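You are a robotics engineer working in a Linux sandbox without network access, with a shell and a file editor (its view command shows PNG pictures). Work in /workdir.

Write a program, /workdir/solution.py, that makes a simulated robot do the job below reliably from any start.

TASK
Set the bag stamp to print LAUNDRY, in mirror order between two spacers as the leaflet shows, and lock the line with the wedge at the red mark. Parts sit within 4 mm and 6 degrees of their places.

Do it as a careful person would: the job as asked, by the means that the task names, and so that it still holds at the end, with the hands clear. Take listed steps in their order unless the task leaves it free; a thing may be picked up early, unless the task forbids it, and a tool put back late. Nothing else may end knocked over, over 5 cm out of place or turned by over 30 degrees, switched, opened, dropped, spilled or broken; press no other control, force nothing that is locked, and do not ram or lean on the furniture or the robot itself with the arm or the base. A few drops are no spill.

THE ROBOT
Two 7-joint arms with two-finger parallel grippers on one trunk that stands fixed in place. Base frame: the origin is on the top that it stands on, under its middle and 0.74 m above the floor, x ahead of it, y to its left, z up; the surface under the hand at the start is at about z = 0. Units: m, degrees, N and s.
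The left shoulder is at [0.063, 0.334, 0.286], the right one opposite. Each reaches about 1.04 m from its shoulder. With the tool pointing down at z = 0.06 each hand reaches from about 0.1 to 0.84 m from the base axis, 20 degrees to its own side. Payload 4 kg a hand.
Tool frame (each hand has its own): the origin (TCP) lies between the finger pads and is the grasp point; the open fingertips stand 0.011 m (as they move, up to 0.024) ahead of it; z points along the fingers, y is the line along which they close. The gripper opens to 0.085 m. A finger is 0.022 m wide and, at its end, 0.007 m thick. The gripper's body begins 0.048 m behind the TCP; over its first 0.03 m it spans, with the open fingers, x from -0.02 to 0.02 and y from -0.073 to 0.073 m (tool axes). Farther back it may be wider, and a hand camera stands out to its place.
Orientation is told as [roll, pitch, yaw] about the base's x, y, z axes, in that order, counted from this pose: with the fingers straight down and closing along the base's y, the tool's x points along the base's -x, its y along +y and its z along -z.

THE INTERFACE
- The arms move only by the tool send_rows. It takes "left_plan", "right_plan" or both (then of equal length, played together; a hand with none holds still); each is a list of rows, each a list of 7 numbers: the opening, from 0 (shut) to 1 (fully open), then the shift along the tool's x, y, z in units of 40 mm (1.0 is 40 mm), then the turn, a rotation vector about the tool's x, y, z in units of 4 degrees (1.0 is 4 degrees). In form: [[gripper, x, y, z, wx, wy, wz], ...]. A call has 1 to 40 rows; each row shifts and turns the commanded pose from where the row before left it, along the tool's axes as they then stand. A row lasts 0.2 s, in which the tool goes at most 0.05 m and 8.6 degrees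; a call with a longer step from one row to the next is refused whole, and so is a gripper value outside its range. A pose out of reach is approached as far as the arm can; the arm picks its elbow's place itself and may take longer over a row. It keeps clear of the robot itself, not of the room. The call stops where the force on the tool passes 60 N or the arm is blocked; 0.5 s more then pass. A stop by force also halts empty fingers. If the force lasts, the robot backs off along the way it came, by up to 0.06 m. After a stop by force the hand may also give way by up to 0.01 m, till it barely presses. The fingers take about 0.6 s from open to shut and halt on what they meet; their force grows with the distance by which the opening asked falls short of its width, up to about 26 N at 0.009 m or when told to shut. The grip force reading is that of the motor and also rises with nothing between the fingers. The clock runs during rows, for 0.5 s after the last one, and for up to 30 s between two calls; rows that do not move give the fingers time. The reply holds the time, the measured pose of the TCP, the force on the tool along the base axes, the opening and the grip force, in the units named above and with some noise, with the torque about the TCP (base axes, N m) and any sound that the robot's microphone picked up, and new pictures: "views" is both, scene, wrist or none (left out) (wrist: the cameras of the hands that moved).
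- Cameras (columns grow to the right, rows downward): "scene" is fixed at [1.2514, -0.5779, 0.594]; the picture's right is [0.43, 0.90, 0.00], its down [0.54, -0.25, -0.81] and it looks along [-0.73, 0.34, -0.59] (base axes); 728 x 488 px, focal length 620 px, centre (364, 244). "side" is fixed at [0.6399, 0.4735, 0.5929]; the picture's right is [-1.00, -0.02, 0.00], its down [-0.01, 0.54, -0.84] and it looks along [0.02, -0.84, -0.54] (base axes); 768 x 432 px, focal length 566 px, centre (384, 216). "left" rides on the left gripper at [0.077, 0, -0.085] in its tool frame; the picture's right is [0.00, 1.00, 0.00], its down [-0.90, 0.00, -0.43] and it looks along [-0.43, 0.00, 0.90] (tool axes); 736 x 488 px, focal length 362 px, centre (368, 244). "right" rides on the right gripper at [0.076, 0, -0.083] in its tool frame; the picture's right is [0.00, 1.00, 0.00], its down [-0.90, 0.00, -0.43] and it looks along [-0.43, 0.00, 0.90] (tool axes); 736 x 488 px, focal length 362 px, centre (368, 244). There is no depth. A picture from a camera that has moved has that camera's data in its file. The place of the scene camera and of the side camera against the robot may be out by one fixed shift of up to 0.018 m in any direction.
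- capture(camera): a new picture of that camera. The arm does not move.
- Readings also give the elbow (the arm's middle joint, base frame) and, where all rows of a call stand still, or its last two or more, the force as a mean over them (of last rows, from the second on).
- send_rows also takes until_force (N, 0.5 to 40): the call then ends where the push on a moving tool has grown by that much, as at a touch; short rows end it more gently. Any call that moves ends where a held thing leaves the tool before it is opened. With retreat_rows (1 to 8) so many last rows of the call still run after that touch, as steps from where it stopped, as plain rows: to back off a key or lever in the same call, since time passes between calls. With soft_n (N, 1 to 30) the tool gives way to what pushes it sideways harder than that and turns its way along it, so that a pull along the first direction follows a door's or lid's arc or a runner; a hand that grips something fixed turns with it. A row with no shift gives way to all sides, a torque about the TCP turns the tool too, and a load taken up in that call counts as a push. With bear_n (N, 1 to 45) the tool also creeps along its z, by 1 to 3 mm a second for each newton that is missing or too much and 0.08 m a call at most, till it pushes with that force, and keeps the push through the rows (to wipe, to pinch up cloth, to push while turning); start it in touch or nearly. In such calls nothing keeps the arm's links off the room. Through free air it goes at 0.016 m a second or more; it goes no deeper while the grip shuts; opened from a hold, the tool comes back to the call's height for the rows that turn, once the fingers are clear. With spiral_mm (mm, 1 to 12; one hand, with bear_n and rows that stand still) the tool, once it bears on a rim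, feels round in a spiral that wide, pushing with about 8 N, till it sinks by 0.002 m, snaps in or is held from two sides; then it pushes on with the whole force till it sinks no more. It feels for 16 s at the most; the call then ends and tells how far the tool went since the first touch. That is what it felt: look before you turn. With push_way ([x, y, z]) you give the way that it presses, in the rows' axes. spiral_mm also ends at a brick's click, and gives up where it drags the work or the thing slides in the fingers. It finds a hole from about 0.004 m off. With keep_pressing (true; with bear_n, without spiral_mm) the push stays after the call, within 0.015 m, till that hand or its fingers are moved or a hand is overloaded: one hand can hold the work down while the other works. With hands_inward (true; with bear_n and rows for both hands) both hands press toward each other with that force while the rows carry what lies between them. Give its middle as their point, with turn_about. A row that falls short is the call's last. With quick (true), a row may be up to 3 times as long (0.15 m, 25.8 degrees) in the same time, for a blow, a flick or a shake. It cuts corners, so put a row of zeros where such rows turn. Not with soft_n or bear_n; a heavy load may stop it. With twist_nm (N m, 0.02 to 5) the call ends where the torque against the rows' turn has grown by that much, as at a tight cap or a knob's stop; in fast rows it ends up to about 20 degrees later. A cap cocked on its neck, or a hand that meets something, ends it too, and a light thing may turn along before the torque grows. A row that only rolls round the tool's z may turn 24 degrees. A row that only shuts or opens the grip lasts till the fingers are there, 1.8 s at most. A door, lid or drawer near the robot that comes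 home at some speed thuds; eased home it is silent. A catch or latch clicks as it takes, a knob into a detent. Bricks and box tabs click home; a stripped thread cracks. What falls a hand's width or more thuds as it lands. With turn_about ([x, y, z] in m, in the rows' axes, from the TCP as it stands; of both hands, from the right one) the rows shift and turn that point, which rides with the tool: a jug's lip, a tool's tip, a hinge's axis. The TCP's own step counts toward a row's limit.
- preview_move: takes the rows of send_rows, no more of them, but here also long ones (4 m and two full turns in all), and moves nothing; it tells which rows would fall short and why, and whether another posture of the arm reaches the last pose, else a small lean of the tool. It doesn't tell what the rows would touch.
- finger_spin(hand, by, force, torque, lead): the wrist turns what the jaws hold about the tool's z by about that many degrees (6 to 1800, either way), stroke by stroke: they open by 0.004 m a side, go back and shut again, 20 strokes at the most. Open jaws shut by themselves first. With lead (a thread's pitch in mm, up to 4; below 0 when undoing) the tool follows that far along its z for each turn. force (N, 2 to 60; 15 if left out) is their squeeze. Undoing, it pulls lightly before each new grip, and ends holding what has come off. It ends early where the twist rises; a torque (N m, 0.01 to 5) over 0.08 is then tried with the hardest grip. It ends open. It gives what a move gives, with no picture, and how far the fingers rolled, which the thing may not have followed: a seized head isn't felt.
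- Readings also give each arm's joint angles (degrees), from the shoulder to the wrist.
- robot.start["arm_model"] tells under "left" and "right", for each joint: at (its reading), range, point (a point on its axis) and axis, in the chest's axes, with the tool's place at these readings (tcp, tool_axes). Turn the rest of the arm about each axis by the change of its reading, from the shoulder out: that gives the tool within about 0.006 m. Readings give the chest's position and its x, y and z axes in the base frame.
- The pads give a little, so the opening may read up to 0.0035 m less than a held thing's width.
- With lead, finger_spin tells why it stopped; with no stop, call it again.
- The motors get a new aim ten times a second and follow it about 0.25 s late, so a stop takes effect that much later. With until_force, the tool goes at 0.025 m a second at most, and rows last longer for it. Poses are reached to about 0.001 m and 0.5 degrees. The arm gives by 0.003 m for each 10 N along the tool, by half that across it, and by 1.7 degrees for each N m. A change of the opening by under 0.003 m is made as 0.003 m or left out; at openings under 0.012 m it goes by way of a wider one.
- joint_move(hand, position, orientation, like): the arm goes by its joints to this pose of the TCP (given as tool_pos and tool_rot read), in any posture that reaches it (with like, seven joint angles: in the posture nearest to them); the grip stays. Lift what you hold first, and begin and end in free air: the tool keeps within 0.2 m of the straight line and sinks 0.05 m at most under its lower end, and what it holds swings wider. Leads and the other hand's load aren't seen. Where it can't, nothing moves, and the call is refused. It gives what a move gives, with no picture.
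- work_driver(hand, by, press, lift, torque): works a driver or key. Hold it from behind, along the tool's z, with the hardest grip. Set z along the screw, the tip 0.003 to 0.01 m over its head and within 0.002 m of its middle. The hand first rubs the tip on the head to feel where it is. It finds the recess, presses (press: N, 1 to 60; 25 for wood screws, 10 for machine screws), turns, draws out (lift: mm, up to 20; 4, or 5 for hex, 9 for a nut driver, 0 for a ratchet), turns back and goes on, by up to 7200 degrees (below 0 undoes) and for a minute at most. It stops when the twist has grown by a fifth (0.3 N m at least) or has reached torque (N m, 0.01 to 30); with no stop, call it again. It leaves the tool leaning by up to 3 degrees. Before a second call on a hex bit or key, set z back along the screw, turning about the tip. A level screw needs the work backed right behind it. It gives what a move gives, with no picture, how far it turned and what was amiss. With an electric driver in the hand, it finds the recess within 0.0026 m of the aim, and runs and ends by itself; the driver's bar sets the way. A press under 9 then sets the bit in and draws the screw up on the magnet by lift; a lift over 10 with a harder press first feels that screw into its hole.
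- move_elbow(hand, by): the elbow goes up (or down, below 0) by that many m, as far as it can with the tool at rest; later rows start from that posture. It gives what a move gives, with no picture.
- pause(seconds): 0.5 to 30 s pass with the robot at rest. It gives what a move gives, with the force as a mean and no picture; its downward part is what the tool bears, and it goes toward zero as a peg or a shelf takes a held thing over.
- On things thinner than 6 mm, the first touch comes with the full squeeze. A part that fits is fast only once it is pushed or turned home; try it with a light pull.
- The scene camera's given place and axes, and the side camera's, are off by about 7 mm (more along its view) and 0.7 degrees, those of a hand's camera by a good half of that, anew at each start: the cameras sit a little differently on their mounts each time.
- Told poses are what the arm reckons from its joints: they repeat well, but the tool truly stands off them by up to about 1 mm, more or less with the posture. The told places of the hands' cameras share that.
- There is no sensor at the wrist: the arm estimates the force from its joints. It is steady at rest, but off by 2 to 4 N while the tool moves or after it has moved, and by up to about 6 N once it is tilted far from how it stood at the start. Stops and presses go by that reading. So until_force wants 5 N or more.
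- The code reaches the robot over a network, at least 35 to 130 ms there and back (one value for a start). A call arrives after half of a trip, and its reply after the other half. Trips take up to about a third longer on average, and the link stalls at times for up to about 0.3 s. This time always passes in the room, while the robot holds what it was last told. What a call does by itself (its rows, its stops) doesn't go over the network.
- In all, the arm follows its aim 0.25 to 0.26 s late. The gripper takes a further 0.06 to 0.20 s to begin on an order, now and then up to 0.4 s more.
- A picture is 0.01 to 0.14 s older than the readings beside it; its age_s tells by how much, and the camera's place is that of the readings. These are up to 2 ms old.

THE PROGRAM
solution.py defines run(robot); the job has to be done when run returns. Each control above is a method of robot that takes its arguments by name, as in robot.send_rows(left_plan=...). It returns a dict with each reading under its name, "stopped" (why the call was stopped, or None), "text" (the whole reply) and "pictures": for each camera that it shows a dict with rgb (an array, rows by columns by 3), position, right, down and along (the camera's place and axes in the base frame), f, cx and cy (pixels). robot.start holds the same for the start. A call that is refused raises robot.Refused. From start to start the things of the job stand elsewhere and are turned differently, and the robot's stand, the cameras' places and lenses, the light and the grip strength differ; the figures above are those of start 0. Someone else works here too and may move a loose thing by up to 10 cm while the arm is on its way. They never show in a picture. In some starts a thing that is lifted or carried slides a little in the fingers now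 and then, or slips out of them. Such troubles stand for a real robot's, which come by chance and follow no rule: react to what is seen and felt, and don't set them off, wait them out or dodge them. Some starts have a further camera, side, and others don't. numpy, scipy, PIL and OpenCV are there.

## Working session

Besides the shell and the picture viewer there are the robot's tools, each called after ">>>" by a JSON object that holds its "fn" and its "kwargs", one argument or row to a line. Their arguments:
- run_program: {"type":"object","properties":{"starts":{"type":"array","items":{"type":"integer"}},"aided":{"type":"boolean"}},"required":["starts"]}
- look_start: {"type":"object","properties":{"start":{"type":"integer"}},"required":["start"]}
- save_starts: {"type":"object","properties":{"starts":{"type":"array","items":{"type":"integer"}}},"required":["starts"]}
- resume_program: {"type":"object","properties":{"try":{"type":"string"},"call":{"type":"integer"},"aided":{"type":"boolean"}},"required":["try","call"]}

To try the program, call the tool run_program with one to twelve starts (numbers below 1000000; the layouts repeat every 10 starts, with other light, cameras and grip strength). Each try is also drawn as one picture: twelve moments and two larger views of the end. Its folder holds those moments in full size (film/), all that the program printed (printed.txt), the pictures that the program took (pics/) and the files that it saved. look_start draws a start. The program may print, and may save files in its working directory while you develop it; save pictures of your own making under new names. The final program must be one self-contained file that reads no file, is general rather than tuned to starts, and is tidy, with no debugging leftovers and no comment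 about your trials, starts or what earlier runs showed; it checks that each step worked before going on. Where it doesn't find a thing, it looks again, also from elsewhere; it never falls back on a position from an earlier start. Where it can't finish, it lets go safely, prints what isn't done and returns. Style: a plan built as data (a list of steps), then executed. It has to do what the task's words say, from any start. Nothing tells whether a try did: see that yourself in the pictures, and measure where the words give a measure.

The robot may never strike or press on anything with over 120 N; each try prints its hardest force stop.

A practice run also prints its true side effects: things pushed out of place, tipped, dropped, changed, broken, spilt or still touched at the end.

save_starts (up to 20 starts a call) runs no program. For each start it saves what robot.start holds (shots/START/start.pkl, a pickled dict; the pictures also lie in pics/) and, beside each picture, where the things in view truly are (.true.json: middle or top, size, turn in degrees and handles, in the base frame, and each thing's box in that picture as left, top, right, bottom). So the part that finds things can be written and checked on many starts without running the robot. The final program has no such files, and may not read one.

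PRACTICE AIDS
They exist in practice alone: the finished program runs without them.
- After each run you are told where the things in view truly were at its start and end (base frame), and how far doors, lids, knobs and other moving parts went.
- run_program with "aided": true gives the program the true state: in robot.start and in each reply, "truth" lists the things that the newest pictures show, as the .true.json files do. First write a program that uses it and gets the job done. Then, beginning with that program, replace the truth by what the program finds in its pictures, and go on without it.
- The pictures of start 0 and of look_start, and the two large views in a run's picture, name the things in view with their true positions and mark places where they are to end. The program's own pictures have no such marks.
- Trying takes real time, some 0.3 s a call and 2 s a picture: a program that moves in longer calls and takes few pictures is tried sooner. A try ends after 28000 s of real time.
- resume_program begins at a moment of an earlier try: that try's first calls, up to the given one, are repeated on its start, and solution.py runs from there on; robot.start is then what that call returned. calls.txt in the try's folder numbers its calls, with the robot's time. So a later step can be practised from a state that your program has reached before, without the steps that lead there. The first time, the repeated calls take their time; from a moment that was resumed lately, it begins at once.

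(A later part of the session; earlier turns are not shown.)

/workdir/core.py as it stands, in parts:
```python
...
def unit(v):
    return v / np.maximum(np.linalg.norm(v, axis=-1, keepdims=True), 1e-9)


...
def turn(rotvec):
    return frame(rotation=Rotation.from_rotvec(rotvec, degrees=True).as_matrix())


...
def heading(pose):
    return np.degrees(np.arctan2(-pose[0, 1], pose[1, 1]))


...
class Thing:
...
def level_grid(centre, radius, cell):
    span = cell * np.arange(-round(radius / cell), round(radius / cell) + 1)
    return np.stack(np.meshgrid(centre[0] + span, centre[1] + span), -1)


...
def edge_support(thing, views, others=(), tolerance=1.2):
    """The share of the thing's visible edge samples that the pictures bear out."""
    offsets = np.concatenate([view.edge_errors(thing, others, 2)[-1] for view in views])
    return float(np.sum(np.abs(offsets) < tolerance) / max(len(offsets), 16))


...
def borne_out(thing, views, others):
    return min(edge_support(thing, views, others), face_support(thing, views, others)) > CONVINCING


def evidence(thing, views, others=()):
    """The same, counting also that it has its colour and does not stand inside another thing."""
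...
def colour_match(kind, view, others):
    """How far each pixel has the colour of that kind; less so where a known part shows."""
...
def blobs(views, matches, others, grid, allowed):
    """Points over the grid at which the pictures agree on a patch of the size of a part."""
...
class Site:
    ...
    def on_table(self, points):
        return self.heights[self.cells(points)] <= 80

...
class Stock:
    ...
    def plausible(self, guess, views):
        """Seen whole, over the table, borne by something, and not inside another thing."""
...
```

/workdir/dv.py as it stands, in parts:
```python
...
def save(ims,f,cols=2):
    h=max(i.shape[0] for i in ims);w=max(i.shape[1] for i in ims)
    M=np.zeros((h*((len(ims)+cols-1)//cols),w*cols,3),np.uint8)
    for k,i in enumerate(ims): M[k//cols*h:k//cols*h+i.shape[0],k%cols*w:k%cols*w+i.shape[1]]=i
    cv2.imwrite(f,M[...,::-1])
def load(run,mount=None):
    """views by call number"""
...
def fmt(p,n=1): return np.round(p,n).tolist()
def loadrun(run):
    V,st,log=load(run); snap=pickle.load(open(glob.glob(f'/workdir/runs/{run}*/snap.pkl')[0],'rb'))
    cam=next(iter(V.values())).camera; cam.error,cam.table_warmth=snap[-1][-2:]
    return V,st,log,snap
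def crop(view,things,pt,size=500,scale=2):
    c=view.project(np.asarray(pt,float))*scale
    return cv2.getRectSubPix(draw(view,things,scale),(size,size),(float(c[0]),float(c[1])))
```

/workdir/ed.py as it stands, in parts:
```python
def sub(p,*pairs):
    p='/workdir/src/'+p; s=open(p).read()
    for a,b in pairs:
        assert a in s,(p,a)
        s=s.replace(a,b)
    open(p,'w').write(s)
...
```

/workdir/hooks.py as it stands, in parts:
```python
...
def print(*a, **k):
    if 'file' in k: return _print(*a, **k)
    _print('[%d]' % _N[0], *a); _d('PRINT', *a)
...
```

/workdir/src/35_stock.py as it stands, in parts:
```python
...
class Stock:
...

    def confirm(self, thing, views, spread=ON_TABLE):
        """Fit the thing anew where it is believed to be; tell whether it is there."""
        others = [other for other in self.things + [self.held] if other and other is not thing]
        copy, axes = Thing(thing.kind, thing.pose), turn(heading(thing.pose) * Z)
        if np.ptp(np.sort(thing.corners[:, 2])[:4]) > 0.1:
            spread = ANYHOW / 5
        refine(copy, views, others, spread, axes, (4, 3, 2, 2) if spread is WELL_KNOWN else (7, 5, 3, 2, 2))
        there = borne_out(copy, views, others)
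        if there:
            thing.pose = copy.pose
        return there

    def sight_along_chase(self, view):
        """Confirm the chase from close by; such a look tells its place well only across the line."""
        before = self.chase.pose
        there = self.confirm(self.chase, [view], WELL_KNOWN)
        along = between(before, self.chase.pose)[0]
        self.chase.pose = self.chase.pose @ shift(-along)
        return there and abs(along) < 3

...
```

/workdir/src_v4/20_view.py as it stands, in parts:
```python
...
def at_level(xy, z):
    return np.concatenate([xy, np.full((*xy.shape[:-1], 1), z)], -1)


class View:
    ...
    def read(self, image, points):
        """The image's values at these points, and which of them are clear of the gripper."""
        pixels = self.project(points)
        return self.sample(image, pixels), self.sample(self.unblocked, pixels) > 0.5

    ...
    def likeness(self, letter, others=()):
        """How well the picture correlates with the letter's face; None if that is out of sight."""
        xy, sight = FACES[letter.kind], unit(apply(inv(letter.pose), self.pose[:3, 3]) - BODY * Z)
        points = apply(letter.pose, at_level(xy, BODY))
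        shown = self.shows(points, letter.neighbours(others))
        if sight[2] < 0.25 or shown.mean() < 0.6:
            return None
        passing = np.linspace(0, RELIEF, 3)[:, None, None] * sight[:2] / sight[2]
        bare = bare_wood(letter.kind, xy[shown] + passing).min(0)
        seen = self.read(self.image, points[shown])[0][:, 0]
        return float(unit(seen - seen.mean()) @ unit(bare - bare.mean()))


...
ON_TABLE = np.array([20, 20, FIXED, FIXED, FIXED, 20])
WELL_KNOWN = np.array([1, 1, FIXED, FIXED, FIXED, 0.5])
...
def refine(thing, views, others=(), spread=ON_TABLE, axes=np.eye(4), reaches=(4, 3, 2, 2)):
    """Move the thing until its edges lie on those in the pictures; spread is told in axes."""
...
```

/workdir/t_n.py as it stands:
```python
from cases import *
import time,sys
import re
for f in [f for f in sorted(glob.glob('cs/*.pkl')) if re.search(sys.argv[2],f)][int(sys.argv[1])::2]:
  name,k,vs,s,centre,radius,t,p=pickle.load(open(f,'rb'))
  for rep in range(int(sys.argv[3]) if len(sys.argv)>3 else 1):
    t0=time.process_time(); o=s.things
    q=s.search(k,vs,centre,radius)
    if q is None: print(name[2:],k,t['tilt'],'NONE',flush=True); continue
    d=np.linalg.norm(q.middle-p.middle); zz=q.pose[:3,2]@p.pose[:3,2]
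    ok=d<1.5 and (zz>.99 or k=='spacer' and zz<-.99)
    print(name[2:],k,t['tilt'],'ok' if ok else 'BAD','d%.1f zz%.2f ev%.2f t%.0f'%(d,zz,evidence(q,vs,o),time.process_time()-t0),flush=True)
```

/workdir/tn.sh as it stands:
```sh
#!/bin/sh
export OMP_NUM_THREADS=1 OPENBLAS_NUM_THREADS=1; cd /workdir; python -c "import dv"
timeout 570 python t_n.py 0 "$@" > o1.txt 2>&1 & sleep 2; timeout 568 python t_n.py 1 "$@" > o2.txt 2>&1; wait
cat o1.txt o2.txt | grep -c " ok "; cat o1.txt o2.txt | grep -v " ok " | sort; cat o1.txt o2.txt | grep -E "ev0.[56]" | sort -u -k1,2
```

```bash
cd /workdir; cat > e1.py <<'E'
from ed import *
sub('20_view.py',
("""        seen = self.read(self.image, points[shown])[0][:, 0]
        return float(unit(seen - seen.mean()) @ unit(bare - bare.mean()))
""","""        seen = np.log(20 + self.read(self.image, points[shown])[0][:, 0].clip(0))
        shading, _ = np.linalg.qr(at_level(xy[shown], 1.0))
        seen, bare = (unit(values - shading @ (values @ shading)) for values in (seen, bare))
        return float(seen @ bare)
"""))
sub('35_stock.py',
("""    def confirm(self, thing, views, spread=ON_TABLE):""","""    def confirm(self, thing, views, spread=ON_TABLE, reaches=(3, 7)):"""),
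("""        copy, axes = Thing(thing.kind, thing.pose), turn(heading(thing.pose) * Z)
""","""        axes = turn(heading(thing.pose) * Z)
"""),
("""        refine(copy, views, others, spread, axes, (4, 3, 2, 2) if spread is WELL_KNOWN else (7, 5, 3, 2, 2))
        there = borne_out(copy, views, others)
        if there:
            thing.pose = copy.pose
""","""        fits = [refine(Thing(thing.kind, thing.pose), views, others, spread, axes,
                       [*range(reach, 2, -2), 2, 2]) for reach in reaches]
        best = max(fits, key=lambda fit: edge_support(fit, views, others))
        there = borne_out(best, views, others)
        if there:
            thing.pose = best.pose
"""),
("self.confirm(self.chase, [view], WELL_KNOWN)","self.confirm(self.chase, [view], WELL_KNOWN, (5,))"))
E
python e1.py; grep -E "^\[(49[0-9]|50[0-9])\]" runs/017_start111/dbg.txt | cut -c1-220; ./lg.sh 017 200 | grep -E "TEXT|FEEL|==" ; cat > t_w.py <<'E'
from dv import *
V,st,log,snap=loadrun('017_start111')
ns=[n for n in V if 495<n<515]; print(ns)
save([V[n].rgb for n in ns[1:3]],'v/a.png',2)
E
python t_w.py
```

```text
[494] confirm chase True [0.1, -0.5, 0.0, -0.0, 0.0, 0.1] 0.83 
[494] seated 9 of 9 spacer [0.1, 0.1, 0.1, -0.4] 1.00 1.00
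[494] PICK wedge [392.0, -163.0, 5.0] tilt 90 cost 111 lean 40 w 30 ([410.0, -152.0, 0.0], 0) [301.0, 43.0, 53.0, 158.0]
[498] elbow 0.092 0.4871 -> 0.575 j3 -58.4 -> -23.1 tool [-0.6, 0.1, 0.1] dt 2.3
[500] confirm wedge True [0.0, 0.7, 0.4, -0.0, -0.0, -0.0] 1.0 TRUE-est [-1.6, 0.6, -0.0] tilt 90/90
[502] feel [0.4, -0.1, 0.1, 0.1, -0.0, -0.0] [-1.1, 1.8, -0.9]
[503] joints [-18.0, 53.0, -23.0, 109.0, -23.0, 44.0, 139.0] w 30.0
[508] UNFIRM 0.31 TRUE-est [-0.7, 1.4, 0.2] tilt 0/0
[508] PRINT Looking again: the wedge does not sit in the fingers as it should.
== /workdir/runs/017_start111
[514] FEEL [-8.6, 0.3, -6.1, -0.0, 0.1, 0.1] [-1.1, -2.5, 2.1]
[558] FEEL [-0.1, 0.1, -15.0, -0.2, 0.0, 0.0] [0.2, 0.0, 2.1]
== /workdir/runs/017_start128
[549] FEEL [-0.2, -0.9, -14.4, 0.2, -0.1, 0.0] [-0.3, -0.4, 2.4]
== /workdir/runs/017_start130
[512] FEEL [1.1, -0.0, -14.4, 0.0, 0.3, -0.1] [-8.6, -1.7, 23.8]
== /workdir/runs/017_start132
== /workdir/runs/017_start133
[348] FEEL [-0.0, -0.5, -10.0, 0.0, 0.1, -0.1] [-0.1, 2.0, -1.2]
[485] FEEL [0.2, -0.6, -15.4, -0.2, 0.0, -0.1] [-0.9, 0.6, -0.3]
== /workdir/runs/017_start135
[265] FEEL [-0.3, 0.1, -10.3, 0.1, 0.0, 0.0] [1.2, 0.4, 2.4]
[632] FEEL [0.2, -0.6, -14.6, 0.0, 0.1, 0.0] [-0.6, -0.3, 3.4]
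[500, 508, 513]
```

View /workdir/v/a.png

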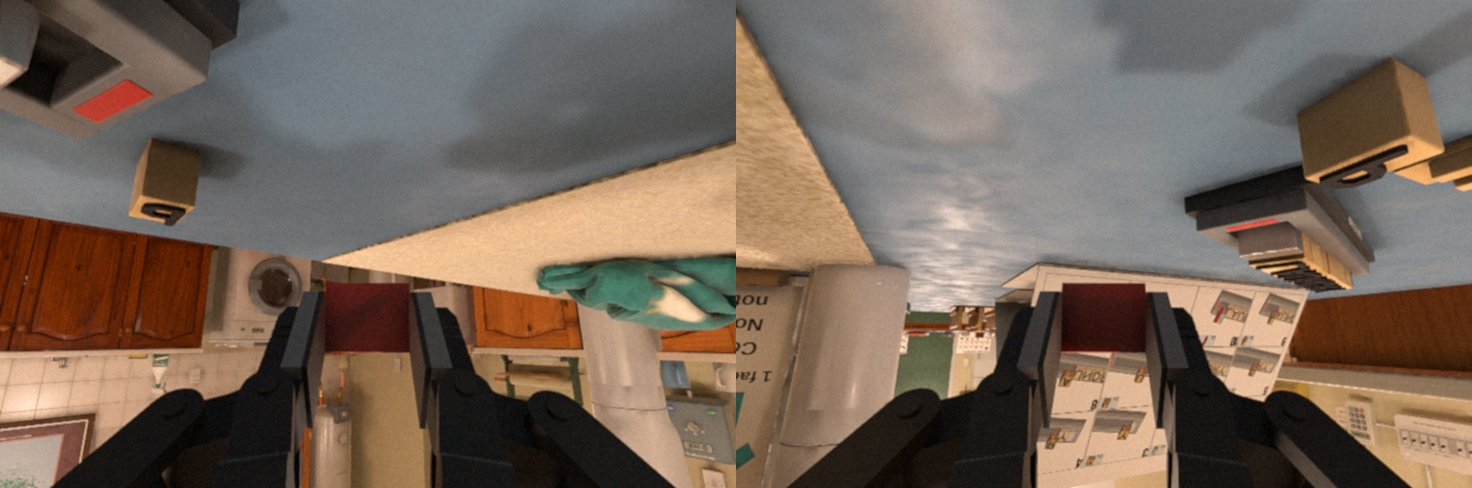

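```bash
cd /workdir; ./tn.sh "_[A-Z]_[1-9]" 1
```

```text
44
7_128@165 U 90 NONE
7_135@211 D 90 BAD d0.2 zz-1.00 ev0.85 t5
1_112@247 N 90 ok d0.5 zz1.00 ev0.63 t25
2_121@205 D 97 ok d0.0 zz1.00 ev0.63 t29
2_121@227 A 180 ok d0.2 zz1.00 ev0.64 t23
7_130@213 N 90 ok d0.4 zz1.00 ev0.62 t21
```

```bash
cd /workdir; grep -E "^\[(165|211|2[1-4][0-9])\] (TAKE|PICK)" runs/017_start128/dbg.txt runs/017_start135/dbg.txt | cut -c1-200; ./tn.sh "128@165|135@211" 4; cat > t_w.py <<'E'
from cases import *
name,k,vs,s,centre,radius,t,p=pickle.load(open(glob.glob('cs/*128@165*')[0],'rb'))
others=s.things; grid=level_grid(centre,radius,3)
print(fmt(p.middle),evidence(p,vs,others),s.plausible(p,vs),fmt(centre))
matches = [colour_match(k, view, others) for view in vs]
B=blobs(vs, matches, others, grid, s.site.on_table(grid)); print(fmt(B))
save([crop(v,[p]+others,p.middle,400,2) for v in vs],'v/a.png',4)
E
python t_w.py
```

```text
runs/017_start128/dbg.txt:[165] TAKE 4 missing ['U'] new [] cpu 18
runs/017_start128/dbg.txt:[212] PICK U [402.0, -64.0, 11.0] tilt 90 cost 83 lean 40 w 30 ([640.0, -222.0, 0.0], 0) [411.0, 101.0, 39.0, -6.0]
runs/017_start128/dbg.txt:[242] TAKE 4 missing [] new [('U', [640.0, -223.0, 13.0], 0, 0.98, 'TRUE-est [-0.3, 0.2, 0.5] tilt 0/0')] cpu 1
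runs/017_start128/dbg.txt:[242] PICK U [640.0, -223.0, 13.0] tilt 0 cost 1 lean 0 w 30 None [142.0, -0.0, 53.0, 85.0]
runs/017_start135/dbg.txt:[165] TAKE 4 missing [] new [('R', [640.0, -220.0, 12.0], 0, 0.97, 'TRUE-est [0.2, -0.3, 0.5] tilt 0/0')] cpu 0
runs/017_start135/dbg.txt:[165] PICK R [640.0, -220.0, 12.0] tilt 0 cost 1 lean 0 w 30 None [142.0, 0.0, 53.0, 101.0]
runs/017_start135/dbg.txt:[211] TAKE 4 missing [] new [('D', [449.0, -166.0, 10.0], 90, 0.83, 'TRUE-est [0.1, -0.5, 0.5] tilt 90/90')] cpu 6
runs/017_start135/dbg.txt:[214] PICK D [449.0, -166.0, 10.0] tilt 90 cost 84 lean 40 w 30 ([640.0, -220.0, 0.0], 0) [419.0, 102.0, 39.0, -4.0]
runs/017_start135/dbg.txt:[246] TAKE 4 missing [] new [('D', [640.0, -220.0, 12.0], 0, 0.97, 'TRUE-est [-0.1, -0.1, 0.5] tilt 0/0')] cpu 1
runs/017_start135/dbg.txt:[246] PICK D [640.0, -220.0, 12.0] tilt 0 cost 1 lean 0 w 30 None [141.0, 0.0, 53.0, -102.0]
0
7_128@165 U 90 NONE
7_128@165 U 90 NONE
7_128@165 U 90 NONE
7_128@165 U 90 NONE
7_135@211 D 90 BAD d0.2 zz-1.00 ev0.85 t5
7_135@211 D 90 BAD d0.2 zz-1.00 ev0.85 t6
7_135@211 D 90 BAD d0.2 zz-1.00 ev0.86 t6
7_135@211 D 90 BAD d0.2 zz-1.00 ev0.86 t7
[401.6, -63.2, 10.9] 0.8562335390173711 False [500.3, -148.9, 93.9]
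[[557.3, -199.9, 6.0], [410.3, -64.9, 6.0], [359.3, -79.9, 41.0], [515.3, -169.9, 56.0], [500.3, -145.9, 31.0], [374.3, -178.9, 31.0], [458.3, -97.9, 56.0], [428.3, -265.9, 31.0]]
```

View /workdir/v/a.png

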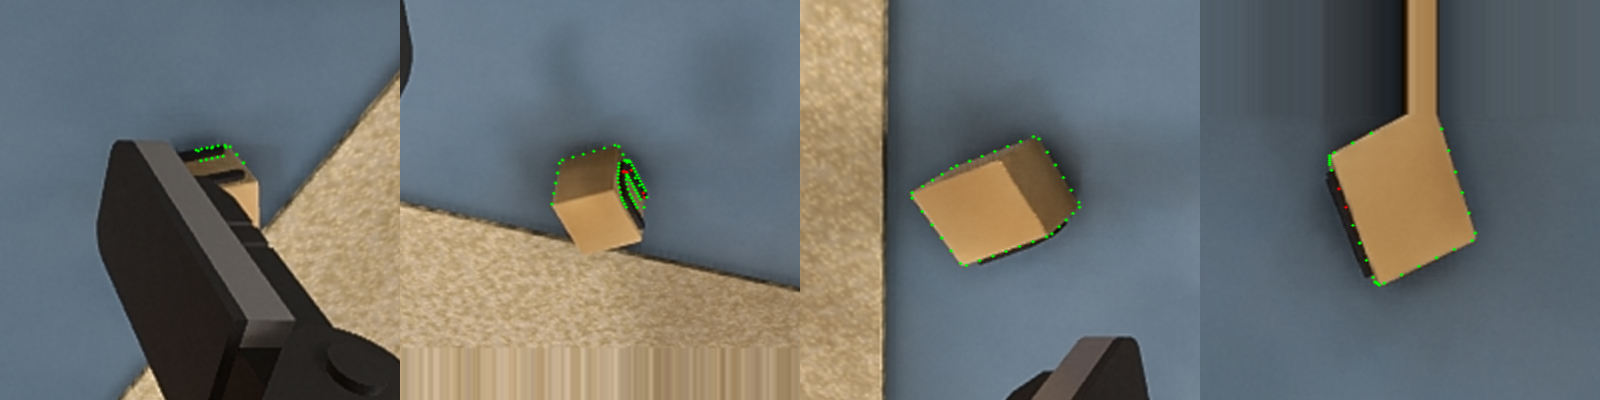

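```bash
cd /workdir && ls && wc -l src/*.py && cat mk.sh && cat src/10_base.py src/20_view.py
```

```text
body.py
cal.pkl
cases.py
core.py
crop.py
cs
dv.py
e1.py
ed.py
geo.pkl
geo.py
hooks.py
lg.sh
log002.pkl
log003.pkl
lst.py
m1.npy
mk.sh
mont.py
o1.txt
o2.txt
off.py
pics
runs
shots
solution.py
src
src_v2
src_v3
src_v4
start0
stocks.pkl
t_a.py
t_b.py
t_c.py
t_d.py
t_e.py
t_f.py
t_g.py
t_h.py
t_i.py
t_j.py
t_k.py
t_l.py
t_m.py
t_n.py
t_o.py
t_p.py
t_q.py
t_r.py
t_s.py
t_t.py
t_u.py
t_v.py
t_w.py
tn.sh
v
xlib.py
xp1.py
xp_drop.py
xp_fault.py
xp_pull.py
  339 src/10_base.py
  254 src/20_view.py
  307 src/30_find.py
  158 src/35_stock.py
  167 src/40_arm.py
  179 src/50_plan.py
  345 src/60_job.py
 1749 total
#!/bin/sh
cd /workdir; cat src/*.py "$@" > solution.py; python -c "import ast;ast.parse(open('solution.py').read())" && wc -l solution.py
"""Set the bag stamp to print LAUNDRY and lock the line with the wedge.

Lengths are in mm and angles in degrees; poses are 4 x 4 matrices in the base frame.
A thing's own frame stands on the middle of its foot, with x along the line of type
(toward the red mark) and y toward the head of the letters.
"""
import itertools
from collections import Counter
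from contextlib import suppress
from dataclasses import dataclass
from functools import cache, cached_property

import cv2
import numpy as np
from scipy import ndimage
from scipy.spatial.transform import Rotation

# ---------------------------------------------------------------- the kit

LENGTH = 30.0                      # of every part, across the line
BODY, RELIEF, STROKE = 25.0, 2.0, 1.8
POCKET_X, POCKET_Y, FLOOR, RIM = 97.0, 15.7, 10.0, 21.0
WIDTH = {"L": 18, "A": 24, "U": 22, "N": 23, "D": 21, "R": 20, "Y": 25,
         "P": 19, "T": 27, "V": 26, "spacer": 14, "wedge": 10}
H = 10.5                           # half the height of a letter's centre lines
STROKES = {                        # mirrored, as they stand on the blocks
    "L": [[(5, H), (5, -H), (-5, -H)]],
    "A": [[(-8, -H), (0, H), (8, -H)], [(-5.6, -4.2), (5.6, -4.2)]],
    "U": [[(-7, H), (-7, -6.3), (-3.5, -H), (3.5, -H), (7, -6.3), (7, H)]],
    "N": [[(-7.5, H), (-7.5, -H), (7.5, H), (7.5, -H)]],
    "D": [[(6.5, H), (-1, H), (-6.5, 5.2), (-6.5, -5.2), (-1, -H), (6.5, -H), (6.5, H)]],
    "R": [[(6, -H), (6, H), (-2.2, H), (-6, 7.3), (-6, 2.7), (-2.2, -0.4), (6, -0.4)],
          [(0, -0.4), (-6, -H)]],
    "Y": [[(-8.5, H), (0, 0), (8.5, H)], [(0, 0), (0, -H)]],
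    "P": [[(5.5, -H), (5.5, H), (-2, H), (-5.5, 7.3), (-5.5, 1.7), (-2, -1.4), (5.5, -1.4)]],
    "T": [[(-9.5, H), (9.5, H)], [(0, H), (0, -H)]],
    "V": [[(-9, H), (0, -H), (9, H)]],
}
HEIGHT = {**dict.fromkeys(STROKES, BODY), "spacer": 22.0, "wedge": 24.0}
SAME_TURNED_ROUND = ("N", "spacer", "wedge")

WORD = "LAUNDRY"
LINE = ["spacer", *WORD[::-1], "spacer", "wedge"]      # from the far end to the red mark


class Trouble(Exception):
    """A step did not work, but may on another attempt."""


class GiveUp(Exception):
    """The job cannot be finished."""


# ---------------------------------------------------------------- geometry

X, Y, Z = np.eye(3)


def unit(v):
    return v / np.maximum(np.linalg.norm(v, axis=-1, keepdims=True), 1e-9)


def apart(a, b):
    """The distance between places, seen from above."""
    return np.linalg.norm(np.asarray(a)[..., :2] - np.asarray(b)[..., :2], axis=-1)


def wrap(angle):
    return (angle + 180.0) % 360.0 - 180.0


def frame(position=(0, 0, 0), rotation=np.eye(3)):
    pose = np.eye(4)
    pose[:3, :3], pose[:3, 3] = rotation, position
    return pose


def shift(x=0.0, y=0.0, z=0.0):
    return frame((x, y, z))


def turn(rotvec):
    return frame(rotation=Rotation.from_rotvec(rotvec, degrees=True).as_matrix())


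def twist(step):
    """The pose reached by a shift (first three numbers) and a turn (last three)."""
    return shift(*step[:3]) @ turn(step[3:])


def between(a, b):
    """Shift and turn from pose a to pose b, in the axes of a."""
    d = inv(a) @ b
    return np.r_[d[:3, 3], Rotation.from_matrix(d[:3, :3]).as_rotvec(degrees=True)]


def inv(pose):
    return frame(-pose[:3, :3].T @ pose[:3, 3], pose[:3, :3].T)


def apply(pose, points):
    return np.asarray(points) @ pose[:3, :3].T + pose[:3, 3]


def standing(x, y, yaw, z=0.0):
    return shift(x, y, z) @ turn(yaw * Z)


def heading(pose):
    return np.degrees(np.arctan2(-pose[0, 1], pose[1, 1]))


def tilt(pose):
    return np.degrees(np.arccos(np.clip(pose[2, 2], -1, 1)))


def box(x0, x1, y0, y1, z0, z1):
    return np.array([[x0, y0, z0], [x1, y1, z1]], float)


def hidden_by(eye, points, pose, boxes, margin):
    """Which points lie behind one of the boxes (given in the frame pose), seen from eye."""
    back = inv(pose)
    start = apply(back, eye)
    rays = apply(back, points) - start
    rays[np.abs(rays) < 1e-9] = 1e-9
    hidden = np.zeros(len(points), bool)
    for low, high in boxes:
        a, b = (low - margin - start) / rays, (high + margin - start) / rays
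        enter, leave = np.minimum(a, b).max(1), np.maximum(a, b).min(1)
        hidden |= (enter < leave) & (enter < 1) & (leave > 0)
    return hidden


# ---------------------------------------------------------------- shapes

# What the picture does across an edge, going outward from the solid.
LIGHTER, DARKER, LESS_WARM, CHANGES = range(4)


def edge(a, b, face, other, cue, outline=True, step=2.5):
    """Sample rows: point, tangent, normals of the two faces, cue, shows as outline only."""
    a, b = np.array(a, float), np.array(b, float)
    length = np.linalg.norm(b - a)
    spots = np.linspace(1.2, length - 1.2, max(2, int(length / step)))
    return [np.r_[a + s * unit(b - a), unit(b - a), face, other, cue, outline] for s in spots]


def box_edges(solid, cue, outline=True, step=2.5, keep=lambda normal: True):
    rows = []
    for along in range(3):
        i, j = (along + 1) % 3, (along + 2) % 3
        for side_i in (0, 1):
            for side_j in (0, 1):
                ends = solid.copy()
                ends[:, i], ends[:, j] = solid[side_i, i], solid[side_j, j]
                faces = np.eye(3)[i] * (2 * side_i - 1), np.eye(3)[j] * (2 * side_j - 1)
                if keep(faces[0] + faces[1]):
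                    rows += edge(*ends, *faces, cue, outline, step)
    return rows


def segments(letter):
    return [np.array(pair, float) for line in STROKES[letter] for pair in zip(line, line[1:])]


def stroke_distance(letter, xy):
    nearest = np.inf
    for a, b in segments(letter):
        along = np.clip((xy - a) @ (b - a) / ((b - a) @ (b - a)), 0, 1)
        nearest = np.minimum(nearest, np.linalg.norm(xy - a - along[..., None] * (b - a), axis=-1))
    return nearest


def relief_edges(letter):
    rows = []
    for a, b in segments(letter):
        t = unit(b - a)
        n = np.array([-t[1], t[0]])
        spots = np.linspace(a, b, int(np.linalg.norm(b - a) / 2) + 2)
        walls = [(p, s * n) for p in spots for s in (1, -1)] + [(a, -t), (b, t)]
        for p, out in walls:
            if stroke_distance(letter, p + 3.2 * out) > 3.1:
                for z, face in ((BODY + RELIEF, Z), (BODY, -Z)):
                    rows.append(np.r_[p + STROKE * out, z, -out[1], out[0], 0, face, out, 0,
                                      LIGHTER, True])
    return rows


class Shape:
    """The solid boxes of a thing and points on the edges that show in pictures."""

    def __init__(self, boxes, rows):
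        rows = np.array(rows)
        self.boxes = boxes
        self.points, self.tangents, self.faces, self.others = np.split(rows[:, :12], 4, axis=1)
        self.cues, self.outline = rows[:, 12].astype(int), rows[:, 13] > 0


def part_box(kind, inset=0.0):
    x, y = WIDTH[kind] / 2 - inset, LENGTH / 2 - inset
    return box(-x, x, -y, y, 0, HEIGHT[kind] - inset)


def part_shape(kind):
    if kind == "spacer":
        rows = box_edges(part_box(kind, 0.2), CHANGES, outline=False, step=2)
    elif kind == "wedge":
        rows = wedge_edges()
    else:
        rows = box_edges(part_box(kind, 0.15), LESS_WARM, step=4) + relief_edges(kind)
    return Shape([part_box(kind)], rows)


def wedge_edges():
    """Straight above, tapering toward the foot."""
    x, y, top, waist, foot = WIDTH["wedge"] / 2, LENGTH / 2, HEIGHT["wedge"] - 0.2, 9.0, 3.8
    rows = box_edges(box(-x, x, -y, y, waist, top), LESS_WARM, step=2, keep=lambda n: n[2] >= 0)
    rows += box_edges(box(-foot, foot, -y, y, 0, top), LESS_WARM, step=2, keep=lambda n: n[2] < 0)
    for i, j in itertools.product((1, -1), repeat=2):
        rows += edge((i * x, j * y, waist), (i * foot, j * y, 0), i * X, j * Y, LESS_WARM, step=1.5)
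    return rows


def chase_shape():
    base, rim = box(-111, 111, -32, 32, 0, FLOOR), box(-108, 108.8, -26.8, 26.8, FLOOR, RIM - 0.3)
    x, y, top = POCKET_X + 0.15, POCKET_Y + 0.1, RIM - 0.3
    rows = box_edges(base, LIGHTER, step=6)
    rows += box_edges(rim, CHANGES, step=4, keep=lambda n: n[2] > 0)
    for s in (1, -1):
        rows += edge((-x, s * y, top), (x, s * y, top), Z, -s * Y, DARKER, False, 4)
        rows += edge((s * x, -y, top), (s * x, y, top), Z, -s * X, DARKER, False, 2)
    for a, b, out in (((100.1, -12), (100.1, 12), -X), ((106.1, -12), (106.1, 12), X),
                      ((100.1, -12), (106.1, -12), -Y), ((100.1, 12), (106.1, 12), Y)):
        rows += edge((*a, RIM), (*b, RIM), Z, out, LESS_WARM, False, 2)
    walls = [box(-108, -x, -26.8, 26.8, FLOOR, top), box(x, 108.8, -26.8, 26.8, FLOOR, top),
             box(-x, x, -26.8, -y, FLOOR, top), box(-x, x, y, 26.8, FLOOR, top)]
    return Shape([base] + walls, rows)


SHAPES = {**{kind: part_shape(kind) for kind in WIDTH}, "chase": chase_shape()}


@dataclass(eq=False)
class Thing:
    kind: str
    pose: np.ndarray

    @property
    def shape(self):
        return SHAPES[self.kind]

    @property
    def size(self):
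        return np.ptp(self.shape.boxes[0], axis=0)

    @property
    def middle(self):
        return apply(self.pose, self.size[2] / 2 * Z)

    @property
    def corners(self):
        return apply(self.pose, list(itertools.product(*self.shape.boxes[0].T)))

    @property
    def coloured_spots(self):
        """Points on the face that is uppermost, or on the chase's red mark."""
        if self.kind == "chase":
            return apply(self.pose, [(103, y, RIM) for y in (-6, 0, 6)])
        up = np.abs(self.pose[2, :3]).argmax()
        spots = np.array(list(itertools.product((-0.2, 0, 0.2), repeat=2)))
        spots = np.insert(spots, up, 0.5 * np.sign(self.pose[2, up]), axis=1)
        return apply(self.pose, (spots + Z / 2) * self.size)

    def turned(self, rotation):
        """A copy, turned about its middle."""
        middle = shift(z=self.size[2] / 2)
        return Thing(self.kind, self.pose @ middle @ rotation @ inv(middle))

    def distance(self, points):
        """From the thing's surface; below zero inside it."""
        local = apply(inv(self.pose), points)
        gaps = np.array([np.maximum(low - local, local - high) for low, high in self.shape.boxes])
        return (np.linalg.norm(np.maximum(gaps, 0), axis=-1) + np.minimum(gaps.max(-1), 0)).min(0)

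    def neighbours(self, things):
        """Those that stand near enough to hide some of this one."""
        return [other for other in things if other is not self and
                apart(other.middle, self.middle) < 45 + max(*self.size, *other.size) * 0.7]


def laid_down(kind, attitude, xy=(0, 0), level=0.0):
    """The part, turned so, resting on that level with its middle over xy."""
    part = Thing(kind, attitude)
    bottom = part.corners[:, 2].min() - (RELIEF if kind in STROKES and tilt(attitude) > 135 else 0)
    return Thing(kind, shift(*(np.asarray(xy)[:2] - part.middle[:2]), level - bottom) @ attitude)


UPRIGHT = np.eye(4)
ON_A_SIDE = [turn(90 * axis) for axis in (X, -X, Y, -Y)]
UPSIDE_DOWN = turn(180 * Y)
ATTITUDES = [UPRIGHT, *ON_A_SIDE, UPSIDE_DOWN]


# ---------------------------------------------------------------- the hand

FULL_OPENING, FINGER_WIDTH = 85.0, 22.0
POINTING_DOWN = turn(180 * Y)
WRIST_AND_CAMERA = [box(-62, 45, -45, 45, -330, -81), box(45, 95, -23, 23, -115, -78)]


def tip_length(opening):
    """How far the fingertips stand ahead of the TCP; they swing forward as they shut."""
    return np.sqrt(57.1 ** 2 - (opening / 2 - 5.3) ** 2) - 32.7


def gripper_boxes(opening):
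    """Pads, the links behind them, knuckles and palm, in the tool's frame."""
    gap, tip = opening / 2, tip_length(opening)
    one_side = [box(-11, 11, gap, gap + 7.3, tip - 38, tip),
                box(-9, 9, gap + 5, gap + 16, tip - 40, tip - 9),
                box(-21, 21, gap - 1, gap + 38, -75, tip - 34),
                box(-21, 21, 0.72 * gap, gap + 10, -75, tip - 34 - 0.25 * gap)]
    other_side = [np.sort(solid * [1, -1, 1], axis=0) for solid in one_side]
    return one_side + other_side + [box(-38, 38, -45, 45, -140, -58)]


@cache
def hand_points(opening):
    """Points all over the hand's outside, and round the space that the pads sweep as they shut."""
    points, tip = [], tip_length(opening)
    swept = box(-11, 11, -opening / 2, opening / 2, tip - 38, tip)
    for solid in [*gripper_boxes(opening), swept, *WRIST_AND_CAMERA]:
        size = np.ptp(solid, axis=0)
        step = np.clip(size.min() / 3, 3.7, 15)
        spans = [np.linspace(*ends, int(np.ceil(side / step)) + 1) for ends, side in zip(solid.T, size)]
        lattice = np.array(list(itertools.product(*spans)))
        points.append(lattice[((lattice == solid[0]) | (lattice == solid[1])).any(1)])
    return np.vstack(points)


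# ---------------------------------------------------------------- pictures

class Camera:
    """The hand camera: its told place on the tool, how it truly sits, and its colour cast."""

    def __init__(self, told):
        self.told, self.error, self.table_warmth = told, np.zeros(6), 0.0

    def learn_table_colour(self, views):
        """The table is the bluest of the large areas."""
        values = np.concatenate([warmth(view.image[::4, ::4]).ravel() for view in views])
        self.table_warmth = np.median(values[values < np.percentile(values, 10) + 0.07])


def warmth(colours):
    red, blue = colours[..., 0], colours[..., 2]
    return (red - blue) / (red + blue + 20)


def told_camera(picture):
    axes = np.array([picture[name] for name in ("right", "down", "along")]).T
    return frame(1000 * np.array(picture["position"]), Rotation.from_matrix(axes).as_matrix())


def level_grid(centre, radius, cell):
    span = cell * np.arange(-round(radius / cell), round(radius / cell) + 1)
    return np.stack(np.meshgrid(centre[0] + span, centre[1] + span), -1)


def at_level(xy, z):
    return np.concatenate([xy, np.full((*xy.shape[:-1], 1), z)], -1)


class View:
    """One picture of the hand camera, with the tool's pose and opening at that time."""

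    def __init__(self, picture, camera, opening):
        self.told = told_camera(picture)
        self.focal = picture["f"]
        self.centre = np.array([picture["cx"], picture["cy"]]) - 0.5
        self.rgb = np.asarray(picture["rgb"])
        self.camera, self.opening = camera, opening
        self.tool = self.told @ inv(camera.told)

    @property
    def pose(self):
        return self.told @ twist(self.camera.error)

    @cached_property
    def image(self):
        """Smoothed colours, scaled to a standard brightness."""
        image = cv2.GaussianBlur(self.rgb.astype(np.float32), (0, 0), 0.7)
        return image * np.float32(120 / max(np.percentile(image[::4, ::4].mean(2), 70), 30))

    @cached_property
    def tint(self):
        """How much warmer than the table each pixel is."""
        return warmth(self.image) - np.float32(self.camera.table_warmth)

    @cached_property
    def unblocked(self):
        """One where the picture is not covered by the gripper."""
        rows, columns = self.rgb.shape[:2]
        pixels = np.mgrid[2:columns:4, 2:rows:4].T
        far = apply(self.pose, 500 * at_level((pixels - self.centre) / self.focal, 1.0))
        shown = self.shows(far.reshape(-1, 3)).reshape(far.shape[:2]).astype(np.uint8)
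        return cv2.resize(cv2.erode(shown, None), (columns, rows)).astype(np.float32)

    def project(self, points):
        seen = apply(inv(self.pose), points)
        return self.focal * seen[..., :2] / np.maximum(seen[..., 2:], 1e-3) + self.centre

    def sample(self, image, pixels):
        where = np.clip(pixels, -9, 9999).astype(np.float32)
        found = cv2.remap(image, where if where.ndim == 3 else where[None], None, cv2.INTER_CUBIC,
                          borderMode=cv2.BORDER_REPLICATE)
        return found if where.ndim == 3 else found[0]

    def silhouettes(self, things):
        """One where the picture shows one of these things."""
        mask = np.zeros(self.rgb.shape[:2], np.uint8)
        for thing in things:
            for solid in thing.shape.boxes:
                corners = apply(thing.pose, list(itertools.product(*solid.T)))
                if (apply(inv(self.pose), corners)[:, 2] > 20).all():
                    outline = cv2.convexHull(np.round(self.project(corners)).astype(np.int32))
                    cv2.fillConvexPoly(mask, outline, 1)
        return cv2.dilate(mask, np.ones((9, 9))).astype(np.float32)

    def read(self, image, points):
        """The image's values at these points, and which of them are clear of the gripper."""
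        pixels = self.project(points)
        return self.sample(image, pixels), self.sample(self.unblocked, pixels) > 0.5

    def shows(self, points, others=()):
        """Which points are in the picture, and behind neither the gripper nor other things."""
        pixels, eye = self.project(points), self.pose[:3, 3]
        size = np.array(self.rgb.shape[1::-1])
        shown = ((pixels > 5) & (pixels < size - 5)).all(1)
        shown &= ~hidden_by(eye, points, self.tool, gripper_boxes(self.opening), 1.0)
        for other in others:
            shown &= ~hidden_by(eye, points, other.pose, other.shape.boxes, 0.8)
        return shown

    def edges(self, thing, others=()):
        """The thing's visible edge samples: their numbers, pixels and outward directions."""
        shape, pose, eye = thing.shape, thing.pose, self.pose[:3, 3]
        toward = unit(apply(inv(pose), eye) - shape.points)
        a, b = (toward * shape.faces).sum(1), (toward * shape.others).sum(1)
        turned_away = (shape.cues == LIGHTER) & (toward[:, 2] < 0.2)
        index = np.flatnonzero(np.where(shape.outline, a * b < 0, np.maximum(a, b) > 0.05) & ~turned_away)
        points = apply(pose, shape.points[index])
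        shown = self.shows(points, thing.neighbours(others))
        shown &= ~hidden_by(eye, points, pose, shape.boxes, -1.3)
        index, points = index[shown], points[shown]
        pixels = self.project(points)
        along = self.project(points + 0.1 * shape.tangents[index] @ pose[:3, :3].T) - pixels
        normals = unit(along[:, ::-1] * [-1, 1])
        from_behind = (shape.outline & (b > a))[index, None]
        out = np.where(from_behind, shape.faces[index], shape.others[index])
        outward = self.project(points + 0.1 * out @ pose[:3, :3].T) - pixels
        return index, pixels, normals * np.where((outward * normals).sum(1) < 0, -1, 1)[:, None]

    def find_edges(self, pixels, normals, cues, reach):
        """How far along each normal the picture shows the edge (NaN where it does not)."""
        if not len(pixels):
            return np.zeros(0)
        steps = np.arange(-reach - 1, reach + 1.01, 0.5)
        lines = pixels[:, None] + steps[:, None] * normals[:, None]
        aside = (normals[:, ::-1] * [-1, 1])[:, None]
        profile = sum(self.sample(self.image, lines + k * aside) for k in (-1, 0, 1)) / 3
        strength = edge_strength(profile[:, 2:] - profile[:, :-2], cues[:, None])
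        steps = steps[2:-2]
        before, here, after = strength[:, :-2], strength[:, 1:-1], strength[:, 2:]
        peaks = np.where((here >= before) & (here >= after), here, 0)
        best = (peaks * np.exp(-0.5 * (steps / reach) ** 2)).argmax(1)
        a, b, c, peak = (v[np.arange(len(best)), best] for v in (before, here, after, peaks))
        offsets = steps[best] + 0.25 * (a - c) / np.minimum(a - 2 * b + c, -1e-6)
        return np.where(peak > 3.0, offsets, np.nan)

    def edge_errors(self, thing, others, reach):
        """The visible edge samples: their points, normals and offsets in pixels."""
        index, pixels, normals = self.edges(thing, others)
        offsets = self.find_edges(pixels, normals, thing.shape.cues[index], reach)
        return apply(thing.pose, thing.shape.points[index]), normals, offsets

    def likeness(self, letter, others=()):
        """How well the picture correlates with the letter's face; None if that is out of sight."""
        xy, sight = FACES[letter.kind], unit(apply(inv(letter.pose), self.pose[:3, 3]) - BODY * Z)
        points = apply(letter.pose, at_level(xy, BODY))
        shown = self.shows(points, letter.neighbours(others))
        if sight[2] < 0.25 or shown.mean() < 0.6:
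            return None
        passing = np.linspace(0, RELIEF, 3)[:, None, None] * sight[:2] / sight[2]
        bare = bare_wood(letter.kind, xy[shown] + passing).min(0)
        seen = np.log(20 + self.read(self.image, points[shown])[0][:, 0].clip(0))
        shading, _ = np.linalg.qr(at_level(xy[shown], 1.0))
        seen, bare = (unit(values - shading @ (values @ shading)) for values in (seen, bare))
        return float(seen @ bare)


def edge_strength(change, cues):
    light = change.mean(-1)
    return np.select([cues == LIGHTER, cues == DARKER, cues == LESS_WARM],
                     [light, -light, change[..., 2] - change[..., 0]],
                     np.linalg.norm(change, axis=-1) / np.sqrt(3))


def bare_wood(letter, xy):
    """One beside the letter's strokes, zero on them."""
    return np.clip(0.5 + (stroke_distance(letter, xy) - STROKE) / 1.5, 0, 1)


def on_face(letter, xy):
    return (np.abs(xy) < [WIDTH[letter] / 2 - 0.4, LENGTH / 2 - 0.4]).all(-1)


def face_samples(letter):
    xy = level_grid((0, 0), LENGTH / 2, 1.0)
    return xy[on_face(letter, xy)]


FACES = {letter: face_samples(letter) for letter in STROKES}


# ---------------------------------------------------------------- fitting shapes to pictures

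# How far a pose's six numbers (shift, turn) are expected to be out before a fit.
FIXED = 1e-3
ON_TABLE = np.array([20, 20, FIXED, FIXED, FIXED, 20])
WELL_KNOWN = np.array([1, 1, FIXED, FIXED, FIXED, 0.5])
IN_POCKET = np.array([3, 1, 1, 0.5, 1, 2])
FIRMLY_HELD = np.array([1, 0.7, FIXED, FIXED, FIXED, 0.7])
SLID = np.array([6, 0.7, 6, 0.3, 15, 0.7])
ANYHOW = np.array([10, 10, 10, 20, 20, 20])
CAMERA_SPREAD = np.array([4, 4, 6, 0.5, 0.5, 0.5])


def pixel_jacobian(view, pose, points, normals):
    """How far the points move along their normals (pixels) as the frame pose is twisted."""
    camera = view.pose
    seen = apply(inv(camera), points)
    slope = np.c_[normals, -(normals * seen[:, :2]).sum(1) / seen[:, 2]] * view.focal / seen[:, 2:]
    slope = slope @ camera[:3, :3].T @ pose[:3, :3]
    return np.c_[slope, np.radians(np.cross(apply(inv(pose), points), slope))]


def robust_step(jacobians, offsets, spread, so_far, scale):
    """Least squares step that discounts stray edges and stays near the starting values."""
    jacobian, offsets = np.vstack(jacobians), np.concatenate(offsets)
    found = np.isfinite(offsets)
    jacobian, offsets, step = jacobian[found], offsets[found], np.zeros(len(spread))
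    for _ in range(5):
        weighted = jacobian.T / (1 + ((offsets - jacobian @ step) / scale) ** 2)
        step = np.linalg.solve(weighted @ jacobian + np.diag(spread ** -2.0),
                               weighted @ offsets - so_far / spread ** 2)
    return step


def refine(thing, views, others=(), spread=ON_TABLE, axes=np.eye(4), reaches=(4, 3, 2, 2)):
    """Move the thing until its edges lie on those in the pictures; spread is told in axes."""
    origin = frame(thing.middle, axes[:3, :3])
    own, total = inv(origin) @ thing.pose, np.zeros(6)
    for reach in reaches:
        found = [(view, *view.edge_errors(thing, others, reach)) for view in views]
        jacobians = [pixel_jacobian(view, origin @ twist(total), points, normals)
                     for view, points, normals, _ in found]
        total += robust_step(jacobians, [f[-1] for f in found], spread, total, reach / 3)
        thing.pose = origin @ twist(total) @ own
    return thing


def adjust(camera, things, sightings, scale):
    """Fit the camera's mount together with the things, from offsets seen in the pictures."""
    spread = np.r_[CAMERA_SPREAD, np.tile(ON_TABLE, len(things))]
    jacobians = []
    for view, thing, points, normals, _ in sightings:
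        first = 6 + 6 * things.index(thing)
        jacobians.append(np.zeros((len(points), len(spread))))
        jacobians[-1][:, :6] = -pixel_jacobian(view, view.pose, points, normals)
        jacobians[-1][:, first:first + 6] = pixel_jacobian(view, thing.pose, points, normals)
    so_far = np.r_[camera.error, np.zeros(6 * len(things))]
    step = robust_step(jacobians, [s[-1] for s in sightings], spread, so_far, scale).reshape(-1, 6)
    camera.error = camera.error + step[0]
    for thing, change in zip(things, step[1:]):
        thing.pose = thing.pose @ twist(change)


def calibrate(camera, views, things, reaches):
    for reach in reaches:
        adjust(camera, things, [(view, thing, *view.edge_errors(thing, things, reach))
                                for view in views for thing in things], reach / 3)
```

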